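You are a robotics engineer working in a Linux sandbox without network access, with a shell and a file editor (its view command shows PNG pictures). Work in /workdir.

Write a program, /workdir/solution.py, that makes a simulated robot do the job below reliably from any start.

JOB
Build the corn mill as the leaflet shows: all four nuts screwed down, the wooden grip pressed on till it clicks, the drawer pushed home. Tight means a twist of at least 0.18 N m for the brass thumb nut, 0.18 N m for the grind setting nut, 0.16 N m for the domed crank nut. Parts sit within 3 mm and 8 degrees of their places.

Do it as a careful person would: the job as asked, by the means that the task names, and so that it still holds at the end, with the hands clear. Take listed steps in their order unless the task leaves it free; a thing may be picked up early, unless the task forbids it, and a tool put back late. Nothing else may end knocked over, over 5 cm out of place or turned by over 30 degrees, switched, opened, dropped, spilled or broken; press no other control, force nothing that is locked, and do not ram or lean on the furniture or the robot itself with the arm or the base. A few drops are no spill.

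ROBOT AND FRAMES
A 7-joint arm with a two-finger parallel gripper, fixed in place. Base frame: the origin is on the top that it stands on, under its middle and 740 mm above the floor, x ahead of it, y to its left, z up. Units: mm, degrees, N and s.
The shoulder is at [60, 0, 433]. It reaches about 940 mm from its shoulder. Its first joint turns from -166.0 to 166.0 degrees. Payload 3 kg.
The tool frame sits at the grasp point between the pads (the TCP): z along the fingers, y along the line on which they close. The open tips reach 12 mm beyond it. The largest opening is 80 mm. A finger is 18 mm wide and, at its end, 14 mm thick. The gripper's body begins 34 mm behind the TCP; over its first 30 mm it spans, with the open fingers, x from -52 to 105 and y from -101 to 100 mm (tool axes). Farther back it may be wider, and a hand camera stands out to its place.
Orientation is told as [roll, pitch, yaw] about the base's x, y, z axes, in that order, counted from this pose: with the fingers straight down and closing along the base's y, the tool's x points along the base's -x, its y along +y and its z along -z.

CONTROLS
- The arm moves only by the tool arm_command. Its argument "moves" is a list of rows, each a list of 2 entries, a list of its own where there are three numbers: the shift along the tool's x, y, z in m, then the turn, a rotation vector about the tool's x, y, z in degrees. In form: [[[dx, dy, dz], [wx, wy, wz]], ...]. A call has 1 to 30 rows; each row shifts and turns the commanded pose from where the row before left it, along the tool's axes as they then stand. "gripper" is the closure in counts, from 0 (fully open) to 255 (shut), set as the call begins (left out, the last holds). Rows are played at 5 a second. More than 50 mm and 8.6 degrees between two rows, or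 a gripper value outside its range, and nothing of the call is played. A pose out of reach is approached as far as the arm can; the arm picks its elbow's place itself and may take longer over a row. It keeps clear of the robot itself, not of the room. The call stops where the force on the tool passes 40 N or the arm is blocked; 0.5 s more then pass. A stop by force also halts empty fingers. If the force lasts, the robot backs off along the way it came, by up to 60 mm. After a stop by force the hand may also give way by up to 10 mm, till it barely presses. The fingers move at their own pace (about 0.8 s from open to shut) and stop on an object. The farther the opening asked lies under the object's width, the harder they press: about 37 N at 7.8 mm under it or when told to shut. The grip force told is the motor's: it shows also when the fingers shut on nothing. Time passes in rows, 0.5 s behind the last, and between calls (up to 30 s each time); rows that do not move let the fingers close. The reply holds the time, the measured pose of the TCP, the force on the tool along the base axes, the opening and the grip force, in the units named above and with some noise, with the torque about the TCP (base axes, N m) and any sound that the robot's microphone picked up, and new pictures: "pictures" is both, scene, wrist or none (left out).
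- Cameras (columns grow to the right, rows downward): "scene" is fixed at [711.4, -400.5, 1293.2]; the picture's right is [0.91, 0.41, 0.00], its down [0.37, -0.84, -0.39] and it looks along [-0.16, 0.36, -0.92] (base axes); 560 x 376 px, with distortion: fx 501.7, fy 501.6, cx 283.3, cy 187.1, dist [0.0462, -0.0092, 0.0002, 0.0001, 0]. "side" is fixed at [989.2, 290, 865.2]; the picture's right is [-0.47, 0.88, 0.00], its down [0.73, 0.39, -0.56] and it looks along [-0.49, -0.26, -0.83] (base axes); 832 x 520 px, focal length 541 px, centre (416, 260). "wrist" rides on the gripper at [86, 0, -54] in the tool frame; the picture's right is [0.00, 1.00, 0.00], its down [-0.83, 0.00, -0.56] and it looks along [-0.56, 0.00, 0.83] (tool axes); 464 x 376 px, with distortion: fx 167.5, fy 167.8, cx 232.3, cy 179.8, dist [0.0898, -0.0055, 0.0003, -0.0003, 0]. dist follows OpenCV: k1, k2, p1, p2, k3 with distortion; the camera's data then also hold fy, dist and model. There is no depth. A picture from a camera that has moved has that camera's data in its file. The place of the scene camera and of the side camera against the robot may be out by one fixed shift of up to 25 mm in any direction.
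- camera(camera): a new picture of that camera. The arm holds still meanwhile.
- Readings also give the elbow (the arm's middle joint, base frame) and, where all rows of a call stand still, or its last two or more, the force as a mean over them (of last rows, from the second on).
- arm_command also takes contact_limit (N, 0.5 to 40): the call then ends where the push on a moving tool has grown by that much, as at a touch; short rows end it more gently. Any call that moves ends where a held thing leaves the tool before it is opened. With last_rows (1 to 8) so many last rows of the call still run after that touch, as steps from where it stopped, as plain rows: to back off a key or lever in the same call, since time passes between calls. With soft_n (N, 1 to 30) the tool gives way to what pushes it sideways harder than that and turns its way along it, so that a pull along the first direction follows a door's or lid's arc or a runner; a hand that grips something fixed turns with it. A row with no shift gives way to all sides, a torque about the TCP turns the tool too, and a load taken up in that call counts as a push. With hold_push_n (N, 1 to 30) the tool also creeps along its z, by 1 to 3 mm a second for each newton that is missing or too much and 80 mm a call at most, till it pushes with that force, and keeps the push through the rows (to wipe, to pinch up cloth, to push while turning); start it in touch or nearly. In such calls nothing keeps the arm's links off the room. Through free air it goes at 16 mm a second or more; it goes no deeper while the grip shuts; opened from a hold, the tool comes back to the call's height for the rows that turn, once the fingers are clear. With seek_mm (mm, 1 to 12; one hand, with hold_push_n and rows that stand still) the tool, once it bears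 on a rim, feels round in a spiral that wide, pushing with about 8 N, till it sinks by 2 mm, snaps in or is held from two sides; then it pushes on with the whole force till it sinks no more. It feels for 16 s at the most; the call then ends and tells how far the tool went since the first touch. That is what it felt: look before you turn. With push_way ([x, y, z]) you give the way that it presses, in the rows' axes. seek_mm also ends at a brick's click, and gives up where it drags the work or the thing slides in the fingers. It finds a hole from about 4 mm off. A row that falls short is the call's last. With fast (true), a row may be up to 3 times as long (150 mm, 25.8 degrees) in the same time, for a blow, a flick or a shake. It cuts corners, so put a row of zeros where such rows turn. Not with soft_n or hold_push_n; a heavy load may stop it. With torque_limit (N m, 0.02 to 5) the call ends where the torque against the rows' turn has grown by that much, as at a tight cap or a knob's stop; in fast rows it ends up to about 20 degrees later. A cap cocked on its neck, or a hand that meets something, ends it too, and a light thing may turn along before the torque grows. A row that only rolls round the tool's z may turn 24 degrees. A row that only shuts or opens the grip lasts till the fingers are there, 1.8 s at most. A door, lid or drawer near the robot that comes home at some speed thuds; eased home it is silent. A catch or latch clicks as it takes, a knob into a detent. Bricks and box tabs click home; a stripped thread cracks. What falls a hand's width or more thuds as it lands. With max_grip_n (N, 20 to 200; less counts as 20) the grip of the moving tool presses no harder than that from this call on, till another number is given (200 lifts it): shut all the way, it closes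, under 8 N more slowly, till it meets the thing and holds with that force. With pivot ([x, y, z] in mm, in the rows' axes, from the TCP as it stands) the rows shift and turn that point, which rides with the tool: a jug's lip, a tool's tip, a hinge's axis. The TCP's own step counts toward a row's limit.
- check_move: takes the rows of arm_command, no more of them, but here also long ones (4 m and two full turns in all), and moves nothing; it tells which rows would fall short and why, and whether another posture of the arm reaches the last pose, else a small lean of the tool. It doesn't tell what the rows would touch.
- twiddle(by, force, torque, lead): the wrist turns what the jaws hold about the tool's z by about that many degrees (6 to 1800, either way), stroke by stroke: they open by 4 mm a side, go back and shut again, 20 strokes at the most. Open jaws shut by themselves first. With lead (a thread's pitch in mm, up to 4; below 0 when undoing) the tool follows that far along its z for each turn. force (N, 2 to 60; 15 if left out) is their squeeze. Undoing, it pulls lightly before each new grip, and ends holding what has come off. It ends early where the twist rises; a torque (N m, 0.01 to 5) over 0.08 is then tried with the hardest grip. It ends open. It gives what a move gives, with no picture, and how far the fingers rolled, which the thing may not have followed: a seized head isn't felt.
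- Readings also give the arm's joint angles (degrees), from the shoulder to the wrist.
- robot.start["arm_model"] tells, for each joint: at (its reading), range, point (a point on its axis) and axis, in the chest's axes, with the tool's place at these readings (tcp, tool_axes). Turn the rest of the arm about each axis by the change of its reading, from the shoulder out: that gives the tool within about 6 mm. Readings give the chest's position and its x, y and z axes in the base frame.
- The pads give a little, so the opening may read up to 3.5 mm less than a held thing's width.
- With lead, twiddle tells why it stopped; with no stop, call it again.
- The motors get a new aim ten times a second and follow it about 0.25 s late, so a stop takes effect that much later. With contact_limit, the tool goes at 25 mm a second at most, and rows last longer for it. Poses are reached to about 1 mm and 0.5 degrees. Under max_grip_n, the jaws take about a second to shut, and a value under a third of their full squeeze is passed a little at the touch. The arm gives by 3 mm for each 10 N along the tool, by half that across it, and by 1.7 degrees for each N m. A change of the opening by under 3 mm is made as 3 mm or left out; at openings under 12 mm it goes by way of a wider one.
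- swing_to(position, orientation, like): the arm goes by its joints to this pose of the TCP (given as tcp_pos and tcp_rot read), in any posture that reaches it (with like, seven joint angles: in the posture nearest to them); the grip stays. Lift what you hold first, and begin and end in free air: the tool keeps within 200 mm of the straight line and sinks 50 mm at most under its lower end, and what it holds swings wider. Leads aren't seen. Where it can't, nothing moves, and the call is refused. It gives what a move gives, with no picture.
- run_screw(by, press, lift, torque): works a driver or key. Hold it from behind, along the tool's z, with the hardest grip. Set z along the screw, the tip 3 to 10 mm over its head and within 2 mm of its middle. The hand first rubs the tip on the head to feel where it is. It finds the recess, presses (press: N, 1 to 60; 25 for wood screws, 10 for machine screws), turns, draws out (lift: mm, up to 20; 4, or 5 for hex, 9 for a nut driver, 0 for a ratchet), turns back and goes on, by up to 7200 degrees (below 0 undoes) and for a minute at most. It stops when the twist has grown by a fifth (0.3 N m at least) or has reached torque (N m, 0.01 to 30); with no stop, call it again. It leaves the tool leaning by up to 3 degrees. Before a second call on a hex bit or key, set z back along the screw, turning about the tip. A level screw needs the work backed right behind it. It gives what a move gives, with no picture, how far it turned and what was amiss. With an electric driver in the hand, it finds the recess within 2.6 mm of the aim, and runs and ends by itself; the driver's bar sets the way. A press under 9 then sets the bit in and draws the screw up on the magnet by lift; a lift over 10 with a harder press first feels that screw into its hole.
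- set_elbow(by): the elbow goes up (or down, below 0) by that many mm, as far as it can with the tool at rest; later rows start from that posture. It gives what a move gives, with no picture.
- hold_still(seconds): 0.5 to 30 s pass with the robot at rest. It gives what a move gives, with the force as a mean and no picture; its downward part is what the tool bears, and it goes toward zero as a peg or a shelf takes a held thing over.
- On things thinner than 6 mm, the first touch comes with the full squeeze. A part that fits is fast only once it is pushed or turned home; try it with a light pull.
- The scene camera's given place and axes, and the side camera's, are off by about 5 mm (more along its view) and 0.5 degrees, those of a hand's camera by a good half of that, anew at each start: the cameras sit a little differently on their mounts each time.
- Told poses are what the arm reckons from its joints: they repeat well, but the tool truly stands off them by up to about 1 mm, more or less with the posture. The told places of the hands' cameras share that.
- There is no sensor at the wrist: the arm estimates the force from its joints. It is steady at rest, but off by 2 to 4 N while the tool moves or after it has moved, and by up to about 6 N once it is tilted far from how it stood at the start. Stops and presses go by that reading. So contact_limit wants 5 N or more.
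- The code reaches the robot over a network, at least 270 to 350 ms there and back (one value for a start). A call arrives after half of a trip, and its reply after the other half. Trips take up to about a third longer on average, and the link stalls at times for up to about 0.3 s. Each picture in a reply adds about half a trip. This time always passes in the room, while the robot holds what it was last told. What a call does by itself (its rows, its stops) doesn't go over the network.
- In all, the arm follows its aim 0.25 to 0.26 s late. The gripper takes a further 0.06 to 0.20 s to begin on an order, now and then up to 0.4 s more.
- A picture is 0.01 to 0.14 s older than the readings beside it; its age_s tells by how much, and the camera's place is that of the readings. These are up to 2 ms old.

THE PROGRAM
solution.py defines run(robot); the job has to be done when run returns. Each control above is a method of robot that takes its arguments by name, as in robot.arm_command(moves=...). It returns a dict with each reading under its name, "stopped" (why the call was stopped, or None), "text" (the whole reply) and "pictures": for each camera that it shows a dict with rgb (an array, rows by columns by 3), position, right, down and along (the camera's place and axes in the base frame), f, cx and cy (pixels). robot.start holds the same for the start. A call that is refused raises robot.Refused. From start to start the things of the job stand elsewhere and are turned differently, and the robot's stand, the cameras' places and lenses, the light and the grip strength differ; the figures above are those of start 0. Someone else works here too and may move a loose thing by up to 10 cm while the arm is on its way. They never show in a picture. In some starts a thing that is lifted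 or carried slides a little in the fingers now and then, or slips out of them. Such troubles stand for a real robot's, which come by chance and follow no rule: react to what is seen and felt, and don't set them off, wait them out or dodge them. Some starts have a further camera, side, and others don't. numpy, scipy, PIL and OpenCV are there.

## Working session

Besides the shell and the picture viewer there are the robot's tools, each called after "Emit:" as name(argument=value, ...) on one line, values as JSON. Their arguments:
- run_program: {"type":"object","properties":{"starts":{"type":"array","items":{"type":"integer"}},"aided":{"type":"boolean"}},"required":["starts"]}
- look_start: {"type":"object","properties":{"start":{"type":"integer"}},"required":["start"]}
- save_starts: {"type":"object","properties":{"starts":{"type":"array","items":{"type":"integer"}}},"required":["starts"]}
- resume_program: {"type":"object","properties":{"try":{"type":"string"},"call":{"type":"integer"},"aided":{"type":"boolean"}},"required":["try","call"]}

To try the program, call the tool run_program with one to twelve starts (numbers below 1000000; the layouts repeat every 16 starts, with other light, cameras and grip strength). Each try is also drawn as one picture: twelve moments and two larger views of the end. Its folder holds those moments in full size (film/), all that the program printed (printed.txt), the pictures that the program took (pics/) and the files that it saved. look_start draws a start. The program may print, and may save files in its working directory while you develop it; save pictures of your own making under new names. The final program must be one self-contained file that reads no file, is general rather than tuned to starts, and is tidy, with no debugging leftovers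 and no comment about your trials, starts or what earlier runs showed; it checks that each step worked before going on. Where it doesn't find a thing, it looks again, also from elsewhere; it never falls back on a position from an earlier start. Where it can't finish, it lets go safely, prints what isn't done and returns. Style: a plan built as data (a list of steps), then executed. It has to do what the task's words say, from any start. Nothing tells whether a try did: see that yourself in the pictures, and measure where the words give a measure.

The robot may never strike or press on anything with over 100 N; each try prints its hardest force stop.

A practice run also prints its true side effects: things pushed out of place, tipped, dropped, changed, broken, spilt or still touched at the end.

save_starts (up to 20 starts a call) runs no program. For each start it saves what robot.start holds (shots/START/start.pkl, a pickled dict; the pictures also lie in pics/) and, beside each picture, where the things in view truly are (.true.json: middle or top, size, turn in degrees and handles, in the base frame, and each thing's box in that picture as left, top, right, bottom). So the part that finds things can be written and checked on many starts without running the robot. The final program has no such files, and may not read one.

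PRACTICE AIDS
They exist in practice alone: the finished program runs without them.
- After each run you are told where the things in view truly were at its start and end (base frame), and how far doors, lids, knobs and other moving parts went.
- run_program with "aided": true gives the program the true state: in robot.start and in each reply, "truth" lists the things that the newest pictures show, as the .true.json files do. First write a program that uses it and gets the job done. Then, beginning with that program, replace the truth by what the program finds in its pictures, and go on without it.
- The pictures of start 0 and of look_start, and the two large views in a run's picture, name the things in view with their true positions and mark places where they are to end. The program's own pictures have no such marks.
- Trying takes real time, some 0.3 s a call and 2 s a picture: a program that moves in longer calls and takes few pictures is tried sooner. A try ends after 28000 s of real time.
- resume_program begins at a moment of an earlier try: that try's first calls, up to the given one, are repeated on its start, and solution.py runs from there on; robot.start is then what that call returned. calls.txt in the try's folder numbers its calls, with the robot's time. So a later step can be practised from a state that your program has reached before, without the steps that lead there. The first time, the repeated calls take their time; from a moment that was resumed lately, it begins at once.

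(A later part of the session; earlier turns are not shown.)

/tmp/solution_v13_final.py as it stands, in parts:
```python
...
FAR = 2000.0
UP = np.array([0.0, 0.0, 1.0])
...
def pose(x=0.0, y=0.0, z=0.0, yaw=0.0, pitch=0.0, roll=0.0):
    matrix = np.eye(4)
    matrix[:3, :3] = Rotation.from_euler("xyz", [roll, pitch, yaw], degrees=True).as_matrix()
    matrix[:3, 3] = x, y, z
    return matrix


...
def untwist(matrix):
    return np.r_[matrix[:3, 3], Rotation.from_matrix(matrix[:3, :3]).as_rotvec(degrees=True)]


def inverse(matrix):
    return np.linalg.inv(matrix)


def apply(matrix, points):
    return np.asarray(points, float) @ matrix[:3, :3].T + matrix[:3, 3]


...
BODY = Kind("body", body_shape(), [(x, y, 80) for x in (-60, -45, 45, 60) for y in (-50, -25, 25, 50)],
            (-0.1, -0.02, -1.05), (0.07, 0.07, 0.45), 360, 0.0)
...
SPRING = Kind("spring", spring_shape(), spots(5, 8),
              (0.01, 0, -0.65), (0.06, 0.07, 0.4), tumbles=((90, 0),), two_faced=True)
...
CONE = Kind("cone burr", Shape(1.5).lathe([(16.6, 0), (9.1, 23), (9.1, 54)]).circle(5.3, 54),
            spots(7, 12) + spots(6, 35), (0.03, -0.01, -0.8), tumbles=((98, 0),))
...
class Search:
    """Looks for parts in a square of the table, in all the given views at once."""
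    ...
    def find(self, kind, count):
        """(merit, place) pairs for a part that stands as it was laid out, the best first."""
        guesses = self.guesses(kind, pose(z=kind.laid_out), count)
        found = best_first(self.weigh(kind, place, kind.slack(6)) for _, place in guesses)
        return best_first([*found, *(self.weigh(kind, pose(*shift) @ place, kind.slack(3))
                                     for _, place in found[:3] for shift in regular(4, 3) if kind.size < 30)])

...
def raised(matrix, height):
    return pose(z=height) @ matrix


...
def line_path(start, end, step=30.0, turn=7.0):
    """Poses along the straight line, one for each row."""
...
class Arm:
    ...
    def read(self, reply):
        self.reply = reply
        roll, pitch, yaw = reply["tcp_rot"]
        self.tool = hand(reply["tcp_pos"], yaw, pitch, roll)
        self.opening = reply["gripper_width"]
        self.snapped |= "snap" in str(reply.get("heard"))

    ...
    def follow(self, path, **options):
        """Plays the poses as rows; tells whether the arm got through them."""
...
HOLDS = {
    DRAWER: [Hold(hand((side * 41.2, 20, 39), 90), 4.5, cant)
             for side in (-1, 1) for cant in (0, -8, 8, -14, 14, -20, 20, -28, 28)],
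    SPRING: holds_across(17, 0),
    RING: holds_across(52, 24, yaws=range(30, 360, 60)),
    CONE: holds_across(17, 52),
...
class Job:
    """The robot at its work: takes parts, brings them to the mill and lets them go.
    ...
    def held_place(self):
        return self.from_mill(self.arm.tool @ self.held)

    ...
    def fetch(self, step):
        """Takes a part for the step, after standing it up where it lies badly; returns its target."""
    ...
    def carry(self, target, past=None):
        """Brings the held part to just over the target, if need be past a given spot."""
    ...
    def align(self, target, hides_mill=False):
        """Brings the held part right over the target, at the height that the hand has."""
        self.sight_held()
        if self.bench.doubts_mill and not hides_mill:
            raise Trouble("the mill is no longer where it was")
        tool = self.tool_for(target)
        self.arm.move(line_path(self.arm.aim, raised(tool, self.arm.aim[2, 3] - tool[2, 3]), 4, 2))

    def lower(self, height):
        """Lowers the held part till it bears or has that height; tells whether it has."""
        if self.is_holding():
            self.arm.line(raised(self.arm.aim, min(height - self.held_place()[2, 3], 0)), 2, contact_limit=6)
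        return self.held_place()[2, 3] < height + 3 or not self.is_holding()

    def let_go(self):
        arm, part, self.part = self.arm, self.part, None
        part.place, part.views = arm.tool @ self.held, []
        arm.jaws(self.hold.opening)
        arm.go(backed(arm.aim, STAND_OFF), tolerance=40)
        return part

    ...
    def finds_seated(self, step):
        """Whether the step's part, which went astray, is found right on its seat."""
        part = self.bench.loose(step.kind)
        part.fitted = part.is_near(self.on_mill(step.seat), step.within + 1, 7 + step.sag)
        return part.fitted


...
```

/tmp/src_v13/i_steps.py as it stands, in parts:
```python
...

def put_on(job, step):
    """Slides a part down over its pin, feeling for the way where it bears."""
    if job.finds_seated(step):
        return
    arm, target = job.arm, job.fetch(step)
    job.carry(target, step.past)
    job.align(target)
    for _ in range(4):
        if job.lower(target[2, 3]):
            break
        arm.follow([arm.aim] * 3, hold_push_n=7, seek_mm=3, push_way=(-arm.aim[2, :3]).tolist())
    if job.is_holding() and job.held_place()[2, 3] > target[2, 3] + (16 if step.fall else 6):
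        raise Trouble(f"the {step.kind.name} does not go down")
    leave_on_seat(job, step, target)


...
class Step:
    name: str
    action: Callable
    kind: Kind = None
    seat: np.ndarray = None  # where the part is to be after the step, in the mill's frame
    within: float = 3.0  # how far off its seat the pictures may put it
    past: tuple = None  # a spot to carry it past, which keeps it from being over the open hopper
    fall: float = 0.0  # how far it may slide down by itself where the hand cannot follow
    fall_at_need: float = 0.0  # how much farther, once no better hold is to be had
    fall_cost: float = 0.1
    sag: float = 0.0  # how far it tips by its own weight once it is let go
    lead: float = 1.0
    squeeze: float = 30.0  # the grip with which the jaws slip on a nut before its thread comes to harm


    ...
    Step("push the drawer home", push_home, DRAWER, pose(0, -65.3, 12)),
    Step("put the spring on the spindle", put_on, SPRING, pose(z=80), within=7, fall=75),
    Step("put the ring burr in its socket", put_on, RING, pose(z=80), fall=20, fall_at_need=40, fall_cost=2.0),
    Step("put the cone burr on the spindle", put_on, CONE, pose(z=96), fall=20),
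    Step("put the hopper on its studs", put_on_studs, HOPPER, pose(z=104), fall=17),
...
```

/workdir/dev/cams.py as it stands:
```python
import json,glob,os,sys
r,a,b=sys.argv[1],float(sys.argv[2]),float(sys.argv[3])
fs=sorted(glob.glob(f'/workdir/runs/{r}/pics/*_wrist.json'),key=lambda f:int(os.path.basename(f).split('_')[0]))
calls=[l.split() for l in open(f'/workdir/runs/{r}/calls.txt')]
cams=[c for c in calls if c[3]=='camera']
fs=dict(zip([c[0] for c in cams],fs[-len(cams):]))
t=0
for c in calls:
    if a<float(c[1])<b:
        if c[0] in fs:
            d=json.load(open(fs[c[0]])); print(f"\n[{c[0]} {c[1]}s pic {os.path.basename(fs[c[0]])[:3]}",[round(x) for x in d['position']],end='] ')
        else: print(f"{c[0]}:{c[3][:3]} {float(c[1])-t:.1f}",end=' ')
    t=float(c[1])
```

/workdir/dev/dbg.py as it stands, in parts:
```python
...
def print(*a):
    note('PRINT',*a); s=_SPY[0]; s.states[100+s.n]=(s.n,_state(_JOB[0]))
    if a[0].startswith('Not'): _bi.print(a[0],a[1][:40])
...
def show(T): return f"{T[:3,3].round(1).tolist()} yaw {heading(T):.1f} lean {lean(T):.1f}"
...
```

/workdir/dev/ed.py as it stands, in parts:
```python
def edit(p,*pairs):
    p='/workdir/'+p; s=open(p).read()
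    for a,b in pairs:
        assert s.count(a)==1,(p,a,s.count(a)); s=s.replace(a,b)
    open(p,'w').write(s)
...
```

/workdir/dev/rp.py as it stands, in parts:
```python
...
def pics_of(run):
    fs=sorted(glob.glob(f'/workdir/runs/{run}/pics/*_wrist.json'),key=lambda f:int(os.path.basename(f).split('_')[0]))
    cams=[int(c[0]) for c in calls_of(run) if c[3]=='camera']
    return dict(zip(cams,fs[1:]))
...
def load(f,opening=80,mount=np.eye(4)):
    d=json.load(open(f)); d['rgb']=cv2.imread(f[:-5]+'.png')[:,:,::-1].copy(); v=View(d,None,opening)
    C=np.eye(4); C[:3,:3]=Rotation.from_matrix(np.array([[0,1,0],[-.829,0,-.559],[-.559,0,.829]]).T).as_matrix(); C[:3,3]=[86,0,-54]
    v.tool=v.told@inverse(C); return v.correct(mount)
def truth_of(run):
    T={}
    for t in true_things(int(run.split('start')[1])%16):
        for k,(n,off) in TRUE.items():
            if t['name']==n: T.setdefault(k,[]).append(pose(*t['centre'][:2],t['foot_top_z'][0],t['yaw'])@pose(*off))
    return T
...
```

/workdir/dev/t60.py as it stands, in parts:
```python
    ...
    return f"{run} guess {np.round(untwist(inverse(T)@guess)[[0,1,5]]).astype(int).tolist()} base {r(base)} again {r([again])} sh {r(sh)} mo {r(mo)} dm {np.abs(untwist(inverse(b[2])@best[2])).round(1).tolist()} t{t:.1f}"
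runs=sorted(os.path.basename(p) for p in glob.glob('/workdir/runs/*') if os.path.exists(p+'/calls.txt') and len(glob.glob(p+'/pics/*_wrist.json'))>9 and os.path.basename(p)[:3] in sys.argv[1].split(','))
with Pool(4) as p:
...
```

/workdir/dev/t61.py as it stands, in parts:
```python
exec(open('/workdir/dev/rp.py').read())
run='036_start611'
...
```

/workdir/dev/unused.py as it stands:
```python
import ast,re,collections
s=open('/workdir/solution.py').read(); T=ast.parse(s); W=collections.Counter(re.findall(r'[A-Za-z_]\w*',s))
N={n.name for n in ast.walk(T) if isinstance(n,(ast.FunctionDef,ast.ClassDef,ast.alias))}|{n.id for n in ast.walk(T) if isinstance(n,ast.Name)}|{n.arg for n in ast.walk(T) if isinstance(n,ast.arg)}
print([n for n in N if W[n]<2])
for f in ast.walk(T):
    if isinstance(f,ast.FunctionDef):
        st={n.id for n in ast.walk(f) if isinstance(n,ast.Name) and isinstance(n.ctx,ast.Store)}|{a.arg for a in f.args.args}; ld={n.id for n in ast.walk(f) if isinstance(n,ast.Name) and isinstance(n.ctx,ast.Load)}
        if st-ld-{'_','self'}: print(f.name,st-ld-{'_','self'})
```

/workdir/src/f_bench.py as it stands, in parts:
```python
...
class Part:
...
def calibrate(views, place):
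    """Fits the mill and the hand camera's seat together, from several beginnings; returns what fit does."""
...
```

```bash
cd /workdir && python3 dev/cams.py 036_start610 60 375 | cut -c1-200; python3 dev/cams.py 036_start610 740 1740 | cut -c1-900 | sed 's/[0-9]*:arm //g'
```

```text
19:che 27.5 20:che 0.3 21:arm 5.0 
[22 69.7s pic 029 [578, -508, 170]] 23:arm 1.8 
[24 71.8s pic 031 [578, -507, 133]] 25:arm 3.5 26:arm 1.2 27:arm 1.8 28:arm 1.8 29:arm 5.0 
[30 85.4s pic 039 [380, -243, 157]] 31:arm 2.3 32:arm 1.4 
[33 89.4s pic 042 [356, -268, 115]] 34:arm 2.4 35:arm 7.1 36:arm 1.7 37:arm 1.6 38:arm 3.0 39:arm 8.0 40:arm 1.2 41:arm 3.2 42:arm 6.9 43:arm 1.0 44:arm 2.0 45:arm 2.4 46:arm 2.6 
[47 132.8s pic 062 [286, -437, 353]] 48:arm 3.4 
[49 136.5s pic 064 [177, -412, 353]] 50:arm 3.3 
[51 140.2s pic 067 [135, -515, 353]] 52:arm 3.1 
[53 143.6s pic 069 [221, -576, 353]] 54:arm 14.9 
[55 158.8s pic 072 [289, -598, 298]] 56:arm 3.9 
[57 163.0s pic 074 [224, -570, 226]] 58:arm 4.2 
[59 167.5s pic 077 [146, -452, 227]] 60:arm 4.2 
[61 172.0s pic 079 [284, -419, 227]] 62:che 7.9 63:che 0.3 64:arm 6.9 
[65 187.4s pic 084 [116, -227, 146]] 66:arm 1.7 
[67 189.4s pic 086 [112, -227, 107]] 68:arm 3.1 69:arm 1.2 70:arm 1.6 71:arm 1.8 72:arm 4.2 
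[73 201.6s pic 094 [152, -434, 272]] 74:arm 1.7 75:arm 2.9 76:arm 7.5 77:arm 1.0 78:arm 1.4 79:arm 1.6 80:arm 1.6 81:arm 1.6 82:set 1.7 83:swi 4.1 84:arm 1.7 
[85 228.8s pic 108 [101, -387, 299]] 86:che 1.1 87:che 0.4 88:arm 6.0 
[89 236.6s pic 112 [468, -510, 182]] 90:arm 1.7 
[91 238.6s pic 114 [448, -534, 153]] 92:arm 2.9 93:arm 1.7 94:arm 1.6 95:arm 1.8 96:arm 5.2 
[97 252.1s pic 122 [200, -513, 330]] 98:arm 1.8 99:arm 6.8 100:arm 6.9 101:arm 17.2 102:arm 1.3 103:arm 11.7 104:arm 1.4 105:arm 13.4 106:arm 1.5 107:arm 7.3 108:arm 1.2 109:arm 1.6 110:arm 2.0 111:ar
[112 329.7s pic 141 [111, -605, 299]] 113:che 1.5 114:che 0.4 115:arm 4.8 
[116 336.7s pic 145 [31, -310, 184]] 117:arm 1.7 
[118 338.7s pic 147 [27, -305, 144]] 119:arm 2.9 120:arm 1.4 121:arm 1.6 122:arm 1.8 123:arm 4.1 
[124 350.8s pic 154 [153, -434, 313]] 125:arm 1.7 126:arm 3.0 127:arm 12.0 128:arm 1.0 129:arm 1.2 130:arm 1.6 131:arm 1.4 
[132 373.0s pic 163 [100, -386, 298]] 133:che 1.4 134:che 0.4 

[314 740.2s pic 357 [100, -387, 231]] 1.7 2.8 5.7 1.0 1.2 1.6 1.8 2.6 
[323 758.9s pic 367 [38, -327, 298]] 3.9 6.7 2.4 1.2 2.0 2.4 2.2 2.4 2.4 2.6 2.4 2.4 2.8 2.6 2.4 2.8 2.6 2.0 2.4 2.8 1.8 1.7 2.2 2.4 2.2 2.0 2.5 2.5 2.2 2.4 2.2 2.4 2.2 2.8 2.2 2.4 3.2 2.4 2.6 2.4 2.2 2.8 2.8 2.9 3.0 2.4 3.0 2.8 2.0 1.8 1.2 375:twi 12.8 1.2 3.4 1.7 1.4 2.0 1.6 
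[382 910.4s pic 429 [16, -360, 298]] 383:che 1.2 384:che 0.3 385:che 0.3 386:che 0.3 387:che 0.3 388:che 0.4 5.3 
[390 918.8s pic 438 [94, -153, 175]] 1.6 
[392 920.7s pic 440 [96, -135, 142]] 2.9 1.2 1.6 1.8 6.9 
[398 935.4s pic 446 [232, -558, 265]] 1.8 4.7 6.1 1.6 1.2 1.6 1.8 3.0 
[407 957.5s pic 455 [127, -585, 298]] 5.5 6.6 2.4 1.3 1.5 2.2 1.6 1.8 1.6 2.4 1.8 1.8 1.6 1.8 1.8 2.3 1.8 2.2 1.6 2.2 1.8 2.2 2.4 1.8 1.9 2.3 1.9 2.2 1.8 2.2 2.5 2.3 1.6 2.2 1.6 2.2 1.8 2.2 1.8 2.3 1.6 2.2 1.8 2.2 1.8 2.3 1.6 2.2 2.4 2.2 1.8 2.2 1.8 2.3 2.0 2.2 2.0 2.2 1.6 2.3 1.8 2.2 1.8 2.2 1.6 2.2 1.8 2.3 1.6 2.2 1.6 2.
[529 1230.4s pic 582 [284, -700, 298]] 530:che 1.4 531:che 0.4 6.4 
[533 1238.9s pic 586 [-10, -251, 146]] 1.7 
[535 1240.9s pic 588 [-13, -247, 108]] 3.1 1.9 1.6 1.8 4.9 
[541 1254.5s pic 594 [152, -432, 275]] 1.8 2.9 5.5 1.0 1.2 1.6 1.4 
[549 1270.2s pic 603 [99, -384, 298]] 5.6 5.1 2.4 1.9 2.7 3.4 3.8 3.5 3.8 3.4 2.8 3.4 2.8 3.4 2.4 2.0 1.9 1.7 2.9 3.4 3.6 3.5 2.5 2.2 2.8 3.4 3.4 3.4 3.0 3.4 3.5 3.4 1.8 1.8 1.2 585:twi 13.3 1.4 3.6 1.2 1.4 1.7 1.6 
[592 1399.9s pic 647 [75, -549, 298]] 5.9 
[594 1406.2s pic 650 [261, -314, 179]] 4.1 
[596 1410.6s pic 652 [149, -226, 179]] 4.2 
[598 1415.1s pic 654 [269, -151, 179]] 599:che 9.6 600:che 0.3 601:che 0.5 7.5 4.4 
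[604 1437.7s pic 660 [287, -278, 122]] 2.1 
[606 1440.1s pic 662 [279, -272, 84]] 3.3 1.2 1.6 1.8 7.0 2.8 
[613 1458.1s pic 669 [267, -431, 252]] 2.4 4.6 7.7 1.0 1.2 1.6 1.4 3.8 622:set 1.7 623:swi 3.8 3.9 
[625 1491.5s pic 682 [318, -368, 298]] 626:che 1.8 627:che 0.4 6.4 
[629 1500.4s pic 686 [323, -575, 145]] 1.6 
[631 1502.4s pic 688 [322, -578, 106]] 2.9 1.2 1.8 1.8 4.7 
[637 1515.1s pic 694 [154, -433, 276]] 1.7 3.0 4.8 1.0 1.2 1.6 1.4 
[645 1530.1s pic 702 [100, -387, 298]] 5.7 3.9 2.4 1.4 2.6 3.4 2.8 3.4 3.0 3.5 4.7 3.4 2.8 3.4 3.2 3.5 2.8 3.4 3.6 3.4 2.8 3.5 2.0 1.8 3.0 3.4 3.0 3.4 4.2 3.5 1.8 1.6 1.2 679:twi 13.2 1.6 3.2 1.6 1.5 1.4 
[685 1654.4s pic 744 [75, -548, 298]] 3.3 3.8 
[688 1661.8s pic 747 [97, -634, 280]] 3.5 2.1 1.4 1.4 1.4 
[694 1671.9s pic 753 [138, -620, 299]] 695:che 2.0 696:che 0.4 6.2 
[698 1680.8s pic 757 [-11, -196, 178]] 1.6 
[700 1682.7s pic 759 [-13, -186, 140]] 3.1 1.2 1.6 1.8 5.7 
[706 1696.4s pic 765 [101, -521, 313]] 1.8 2.8 5.4 1.0 2.1 1.6 2.2 
[714 1713.6s pic 773 [33, -466, 298]] 5.2 6.9 2.8 1.2 1.4 
[720 1731.4s pic 779 [52, -686, 298]] 2.2 1.4 
```

```bash
cd /workdir && cat > solution.py <<'E'
def run(robot):
    print(robot.start["tcp_pos"])
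    r = robot.arm_command(moves=[[[0, 0, 0], [0, 0, 0]]] * 3, hold_push_n=7, seek_mm=3, push_way=[0, 0, 1])
    print(r["tcp_pos"], r["time_s"], r["stopped"], [l for l in r["text"].split("\n") if "since" in l])
E
```

```text
(no output)
```

Emit:
resume_program(try="036_start610", call=75)

```text
start 610: the program ran to its end; ended at 210 s after 1 calls; force stops 0; side effects: mill spring is still touched; picture: runs/038_start610/film.png
truly, at the start (base frame, mm): corn mill body middle [223.0, -488.0, 96.0], turned 138.0 degrees; meal drawer middle [539.0, -621.0, 31.0], turned 141.0 degrees; burr spring middle [191.0, -274.0, 16.0], turned 133.0 degrees; ring burr middle [456.0, -525.0, 20.0], turned 141.0 degrees; cone burr middle [107.0, -352.0, 35.0], turned 133.0 degrees; mill hopper middle [413.0, -689.0, 35.0], turned 141.0 degrees; mill crank middle [188.0, -175.0, 32.0], turned 133.0 degrees; brass thumb nut middle [143.0, -222.0, 16.0], turned 133.0 degrees; brass thumb nut middle [95.0, -171.0, 16.0], turned 133.0 degrees; grind setting nut middle [66.0, -294.0, 16.0], turned 133.0 degrees; domed crank nut middle [412.0, -579.0, 19.0], turned 141.0 degrees; wooden crank grip middle [19.0, -243.0, 27.0], turned 133.0 degrees; mill crank board middle [117.0, -246.0, 9.0], turned 133.0 degrees
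truly, at the end (base frame, mm): corn mill body middle [223.0, -488.0, 96.0], turned 138.0 degrees; meal drawer middle [234.0, -476.0, 35.0], turned 138.0 degrees; burr spring middle [220.0, -493.0, 183.0], turned 115.0 degrees; ring burr middle [456.0, -525.0, 20.0], turned 141.0 degrees; cone burr middle [107.0, -352.0, 35.0], turned 133.0 degrees; mill hopper middle [413.0, -689.0, 35.0], turned 141.0 degrees; mill crank middle [188.0, -175.0, 32.0], turned 133.0 degrees; brass thumb nut middle [143.0, -222.0, 16.0], turned 133.0 degrees; brass thumb nut middle [95.0, -171.0, 16.0], turned 133.0 degrees; grind setting nut middle [66.0, -294.0, 16.0], turned 133.0 degrees; domed crank nut middle [412.0, -579.0, 19.0], turned 141.0 degrees; wooden crank grip middle [19.0, -243.0, 27.0], turned 133.0 degrees; corn mill leaflet middle [88.0, -655.0, 133.0], turned 133.0 degrees; mill crank board middle [117.0, -246.0, 9.0], turned 133.0 degrees; mill hopper board middle [457.0, -635.0, 7.0], turned 141.0 degrees
[218.1, -491.3, 205.6]
[216.5, -489.8, 188.8] 210.1 stopped in row 3: it sank and bears again, or is held from two sides; the commanded pose is now the measured one ['the tool went since the first touch: [-1.5, 1.5, -16.7]']
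```

Emit:
resume_program(try="036_start610", call=126)

```text
start 610: the program ran to its end; ended at 368 s after 1 calls; force stops 1, the hardest at 70 N; side effects: mill cone is still touched; picture: runs/039_start610/film.png
truly, at the start (base frame, mm): corn mill body middle [223.0, -488.0, 96.0], turned 138.0 degrees; meal drawer middle [539.0, -621.0, 31.0], turned 141.0 degrees; burr spring middle [191.0, -274.0, 16.0], turned 133.0 degrees; ring burr middle [456.0, -525.0, 20.0], turned 141.0 degrees; cone burr middle [107.0, -352.0, 35.0], turned 133.0 degrees; mill hopper middle [413.0, -689.0, 35.0], turned 141.0 degrees; mill crank middle [188.0, -175.0, 32.0], turned 133.0 degrees; brass thumb nut middle [143.0, -222.0, 16.0], turned 133.0 degrees; brass thumb nut middle [95.0, -171.0, 16.0], turned 133.0 degrees; grind setting nut middle [66.0, -294.0, 16.0], turned 133.0 degrees; domed crank nut middle [412.0, -579.0, 19.0], turned 141.0 degrees; wooden crank grip middle [19.0, -243.0, 27.0], turned 133.0 degrees; mill crank board middle [117.0, -246.0, 9.0], turned 133.0 degrees
truly, at the end (base frame, mm): corn mill body middle [221.0, -486.0, 96.0], turned 138.0 degrees; meal drawer middle [232.0, -474.0, 35.0], turned 138.0 degrees; burr spring middle [218.0, -490.0, 88.0], turned 115.0 degrees; ring burr middle [217.0, -490.0, 92.0], turned 139.0 degrees; cone burr middle [218.0, -490.0, 140.0], turned 121.0 degrees; mill hopper middle [413.0, -689.0, 35.0], turned 141.0 degrees; mill crank middle [188.0, -175.0, 32.0], turned 133.0 degrees; brass thumb nut middle [143.0, -222.0, 16.0], turned 133.0 degrees; brass thumb nut middle [95.0, -171.0, 16.0], turned 133.0 degrees; grind setting nut middle [66.0, -294.0, 16.0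], turned 133.0 degrees; domed crank nut middle [412.0, -579.0, 19.0], turned 141.0 degrees; wooden crank grip middle [19.0, -243.0, 27.0], turned 133.0 degrees; corn mill leaflet middle [88.0, -655.0, 133.0], turned 133.0 degrees; mill crank board middle [117.0, -246.0, 9.0], turned 133.0 degrees; mill hopper board middle [457.0, -635.0, 7.0], turned 141.0 degrees
[217.3, -491.1, 244.7]
[214.5, -487.2, 164.8] 368.1 None ['the tool went since the first touch: [-2.8, 3.1, -49.5]']
```

```bash
cd /workdir && python3 - <<'E'
import sys; sys.path.insert(0,'dev')
from ed import edit
edit('src/i_steps.py',
('''def put_on(job, step):
    """Slides a part down over its pin, feeling for the way where it bears."""
    if job.finds_seated(step):
        return
    arm, target = job.arm, job.fetch(step)
    job.carry(target, step.past)
    job.align(target)
    for _ in range(4):
        if job.lower(target[2, 3]):
            break
        arm.follow([arm.aim] * 3, hold_push_n=7, seek_mm=3, push_way=(-arm.aim[2, :3]).tolist())
''','''def rub_down(job, height):
    """Lowers the held part by a short way; where it bears, the hand presses and circles till it sinks."""
    arm = job.arm
    for _ in range(4):
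        if job.lower(height):
            break
        arm.follow([arm.aim] * 3, hold_push_n=7, seek_mm=3, push_way=(-arm.aim[2, :3]).tolist())


def tap_down(job, height):
    """Lowers the held part by a long way, never faster than it can stop; where it bears, it is tried a little aside."""
    arm, touch, taps = job.arm, raised(job.arm.aim, FAR), 0
    while not job.lower(height) and taps < 18:
        touch, taps = (arm.aim, 1) if arm.aim[2, 3] < touch[2, 3] - 3 else (touch, taps + 1)
        aside = apply(pose(yaw=137.5 * taps), (0.9 * np.sqrt(taps), 0, 3))
        arm.follow([raised(arm.aim, 3), *line_path(raised(arm.aim, 3), pose(*aside) @ touch, 1.5)], contact_limit=6)


def put_on(job, step):
    """Slides a part down over its pin, feeling for the way where it bears."""
    if job.finds_seated(step):
        return
    target = job.fetch(step)
    job.carry(target, step.past)
    job.align(target)
    step.bring_down(job, target[2, 3])
'''),
('''    fall: float = 0.0  #''','''    bring_down: Callable = rub_down
    fall: float = 0.0  #'''),
('''within=7, fall=75),''','''within=7, bring_down=tap_down, fall=75),'''),
('''CONE, pose(z=96), fall=20),''','''CONE, pose(z=96), bring_down=tap_down, fall=20),'''))
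E
cat > dev/x7.py <<'E'
def _run(robot):
    job=Job(robot); _JOB[:]=[job]; arm=job.arm; job.bench.mill=Part(BODY,pose(220,-491,0,138))
    cone=arm.tool[2,3]>230; k,h,t=(CONE,52,113) if cone else (SPRING,14,147)
    job.part=Part(k,pose(*arm.tool[:3,3]-h*UP)); job.hold=HOLDS[k][0]; job.held=inverse(arm.tool)@job.part.place
    tap_down(job,t); _bi.print(show(job.held_place())); job.let_go(); arm.follow([arm.aim]*3)
E
python3 dev/mk.py extra=x7.py
```

```text
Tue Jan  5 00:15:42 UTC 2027
2318 lines
```

Emit:
resume_program(try="036_start610", call=126)

```text
start 610: the program ran to its end; ended at 391 s after 18 calls; force stops 0; side effects: none; picture: runs/040_start610/film.png
truly, at the start (base frame, mm): corn mill body middle [223.0, -488.0, 96.0], turned 138.0 degrees; meal drawer middle [539.0, -621.0, 31.0], turned 141.0 degrees; burr spring middle [191.0, -274.0, 16.0], turned 133.0 degrees; ring burr middle [456.0, -525.0, 20.0], turned 141.0 degrees; cone burr middle [107.0, -352.0, 35.0], turned 133.0 degrees; mill hopper middle [413.0, -689.0, 35.0], turned 141.0 degrees; mill crank middle [188.0, -175.0, 32.0], turned 133.0 degrees; brass thumb nut middle [143.0, -222.0, 16.0], turned 133.0 degrees; brass thumb nut middle [95.0, -171.0, 16.0], turned 133.0 degrees; grind setting nut middle [66.0, -294.0, 16.0], turned 133.0 degrees; domed crank nut middle [412.0, -579.0, 19.0], turned 141.0 degrees; wooden crank grip middle [19.0, -243.0, 27.0], turned 133.0 degrees; mill crank board middle [117.0, -246.0, 9.0], turned 133.0 degrees
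truly, at the end (base frame, mm): corn mill body middle [221.0, -486.0, 96.0], turned 138.0 degrees; meal drawer middle [232.0, -474.0, 35.0], turned 138.0 degrees; burr spring middle [218.0, -490.0, 88.0], turned 116.0 degrees; ring burr middle [217.0, -490.0, 92.0], turned 139.0 degrees; cone burr middle [217.0, -490.0, 123.0], turned 129.0 degrees; mill hopper middle [413.0, -689.0, 35.0], turned 141.0 degrees; mill crank middle [188.0, -175.0, 32.0], turned 133.0 degrees; brass thumb nut middle [143.0, -222.0, 16.0], turned 133.0 degrees; brass thumb nut middle [95.0, -171.0, 16.0], turned 133.0 degrees; grind setting nut middle [66.0, -294.0, 16.0], turned 133.0 degrees; domed crank nut middle [412.0, -579.0, 19.0], turned 141.0 degrees; wooden crank grip middle [19.0, -243.0, 27.0], turned 133.0 degrees; corn mill leaflet middle [88.0, -655.0, 133.0], turned 133.0 degrees; mill crank board middle [117.0, -246.0, 9.0], turned 133.0 degrees; mill hopper board middle [457.0, -635.0, 7.0], turned 141.0 degrees
[6.4, 0.7, 113.5] yaw -137.8 lean 0.4
```

Emit:
resume_program(try="036_start610", call=75)

```text
start 610: the program ran to its end; ended at 238 s after 18 calls; force stops 0; side effects: none; picture: runs/041_start610/film.png
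truly, at the start (base frame, mm): corn mill body middle [223.0, -488.0, 96.0], turned 138.0 degrees; meal drawer middle [539.0, -621.0, 31.0], turned 141.0 degrees; burr spring middle [191.0, -274.0, 16.0], turned 133.0 degrees; ring burr middle [456.0, -525.0, 20.0], turned 141.0 degrees; cone burr middle [107.0, -352.0, 35.0], turned 133.0 degrees; mill hopper middle [413.0, -689.0, 35.0], turned 141.0 degrees; mill crank middle [188.0, -175.0, 32.0], turned 133.0 degrees; brass thumb nut middle [143.0, -222.0, 16.0], turned 133.0 degrees; brass thumb nut middle [95.0, -171.0, 16.0], turned 133.0 degrees; grind setting nut middle [66.0, -294.0, 16.0], turned 133.0 degrees; domed crank nut middle [412.0, -579.0, 19.0], turned 141.0 degrees; wooden crank grip middle [19.0, -243.0, 27.0], turned 133.0 degrees; mill crank board middle [117.0, -246.0, 9.0], turned 133.0 degrees
truly, at the end (base frame, mm): corn mill body middle [223.0, -488.0, 96.0], turned 138.0 degrees; meal drawer middle [234.0, -476.0, 35.0], turned 138.0 degrees; burr spring middle [218.0, -492.0, 88.0], turned 136.0 degrees; ring burr middle [456.0, -525.0, 20.0], turned 141.0 degrees; cone burr middle [107.0, -352.0, 35.0], turned 133.0 degrees; mill hopper middle [413.0, -689.0, 35.0], turned 141.0 degrees; mill crank middle [188.0, -175.0, 32.0], turned 133.0 degrees; brass thumb nut middle [143.0, -222.0, 16.0], turned 133.0 degrees; brass thumb nut middle [95.0, -171.0, 16.0], turned 133.0 degrees; grind setting nut middle [66.0, -294.0, 16.0], turned 133.0 degrees; domed crank nut middle [412.0, -579.0, 19.0], turned 141.0 degrees; wooden crank grip middle [19.0, -243.0, 27.0], turned 133.0 degrees; corn mill leaflet middle [88.0, -655.0, 133.0], turned 133.0 degrees; mill crank board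 middle [117.0, -246.0, 9.0], turned 133.0 degrees; mill hopper board middle [457.0, -635.0, 7.0], turned 141.0 degrees
[4.0, 0.8, 147.1] yaw -137.9 lean 0.0
```

```bash
cd /workdir && for r in 040 041; do grep "^lower\|^#" runs/${r}_start610/log.txt | awk '/^#/{f=$0; sub(/.* F/,"F",f); sub(/ M.*/,"",f)} /^lower/{printf "%s %s; ", $2, f}'; echo; done
```

```text
[2.7,1.1,160.8] F[0.2,-0.2,-0.2]; [4.0,1.1,157.2] F[-0.3,0.2,-1.2]; [4.5,1.2,156.4] F[-0.8,0.8,-1.0]; [4.1,1.2,159.3] F[-0.4,3.9,0.2]; [3.7,0.7,156.2] F[0.1,-1.0,-1.5]; [5.0,1.6,154.4] F[1.1,2.8,-0.8]; [3.2,1.2,158.5] F[-0.2,4.6,-0.1]; [6.4,0.7,113.5] F[-0.7,0.6,-0.7]; 
[1.4,1.5,191.4] F[0.5,0.1,1.0]; [2.1,1.9,176.5] F[0.0,2.0,2.3]; [3.5,1.3,174.4] F[-0.1,0.2,-0.2]; [1.9,2.1,176.7] F[-0.5,0.7,0.6]; [2.2,0.2,176.9] F[-0.6,0.5,0.4]; [3.2,2.5,176.0] F[0.0,0.9,0.8]; [2.0,1.7,176.3] F[-2.1,3.5,-0.5]; [4.0,0.8,147.1] F[-0.5,0.4,0.9]; 
```

```bash
cd /workdir && cat > dev/t62.py <<'E'
exec(open('/workdir/dev/rp.py').read())
from multiprocessing import Pool
def one(run):
    P=pics_of(run); ns=list(P)
    T=truth_of(run)['body'][0]
    guess=Search([load(P[ns[0]])],T[:2,3],250,3.0).find(BODY,count=4)[0][1]
    views=[load(P[n]) for n in ns[1:5]]
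    t=time.process_time(); pl,s,m=calibrate(views,guess)
    return f"{run[9:]} s{s:.2f} d{np.round(untwist(inverse(T)@pl)[[0,1,5]]).astype(int).tolist()} t{time.process_time()-t:.0f};"
runs=sorted(os.path.basename(p) for p in glob.glob('/workdir/runs/*') if os.path.basename(p)[:3] in sys.argv[1].split(','))
with Pool(2) as p: print(*p.map(one,runs))
E
python3 dev/t62.py 031,036; python3 dev/mk.py final && awk 'length>120' solution.py; python3 dev/unused.py; cp solution.py /tmp/solution_v14_final.py; cp solution.py dev/solution_v14_final.py.txt; rm -rf /tmp/src_v14; cp -r src /tmp/src_v14; md5sum solution.py; diff /tmp/solution_v13_final.py solution.py | grep '^>' | cut -c1-125 | head -24
```

```text
512 s0.68 d[0, 0, 0] t6; 513 s0.62 d[1, -1, 0] t6; 514 s0.61 d[1, 1, 0] t6; 515 s0.63 d[0, 0, 0] t6; 516 s0.63 d[-1, 0, 0] t6; 517 s0.55 d[0, -1, 0] t6; 518 s0.60 d[1, -1, 0] t7; 519 s0.62 d[1, 0, 0] t7; 520 s0.69 d[0, 0, 1] t6; 521 s0.48 d[0, -1, -1] t6; 522 s0.56 d[1, 0, 0] t6; 523 s0.70 d[0, 0, 0] t6; 604 s0.58 d[-1, 0, 0] t7; 605 s0.65 d[0, -1, 0] t7; 606 s0.64 d[0, 0, 0] t7; 607 s0.60 d[1, -1, 0] t7; 608 s0.64 d[0, 0, -1] t7; 609 s0.66 d[-1, 0, 0] t7; 610 s0.67 d[0, 0, 1] t7; 611 s0.55 d[-1, 1, 0] t7; 612 s0.58 d[-1, 2, 0] t6; 613 s0.58 d[1, 0, 0] t7; 614 s0.63 d[1, 0, -1] t7; 615 s0.65 d[0, 0, 0] t7;
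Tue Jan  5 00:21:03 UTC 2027
2180 lines
['Exception', 'numpy', 'dict', 'enumerate', 'ValueError', 'getattr']
survey {'step'}
f47fe7855775f2f46b41aa291578546a  solution.py
> def calibrate(views, place):
>     """Fits the mill and the hand camera's seat together, from several beginnings; returns what fit does."""
>     fits, reaches = [], (8, 8, 6, 6, 4, 4, 3, 2, 2, 1.5, 1.5)
>     for way in (5, 3):
>         fits += [fit(views, BODY.shape, place @ pose(x, y, 0, turn), (5, 5, 0, 0, 0, 3), reaches, mount=np.eye(4))
>                  for x, y in ((0, 0), (way, 0), (-way, 0), (0, way), (0, -way)) for turn in (0, 180)]
>         place, support, mount = max(fits, key=lambda result: result[1])
>     return place, support, mount
> 
> 
>         place, support, self.mount = calibrate(views, guess)
>         is_one_sided = gap(part.views[0].camera, part.views[-1].camera) < 60
>         return merit + bonus - 0.04 * self.misses_at(part) - 0.3 * is_one_sided, part.place, part.views
>         was, (merit, place, views) = part.place, self.examine(part)
>         if self.was_mixed_up(part, merit):
>             merit, place, views = self.examine(part)
>         is_where_it_was_left = part.stray and part.is_near(was, 2.5, 5) and not self.misses_at(part)
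>         tried, finds = [], [(merit + 0.1 * is_where_it_was_left, place, views)]
> def rub_down(job, height):
>     """Lowers the held part by a short way; where it bears, the hand presses and circles till it sinks."""
>     arm = job.arm
>     for _ in range(4):
>         if job.lower(height):
>             break
```

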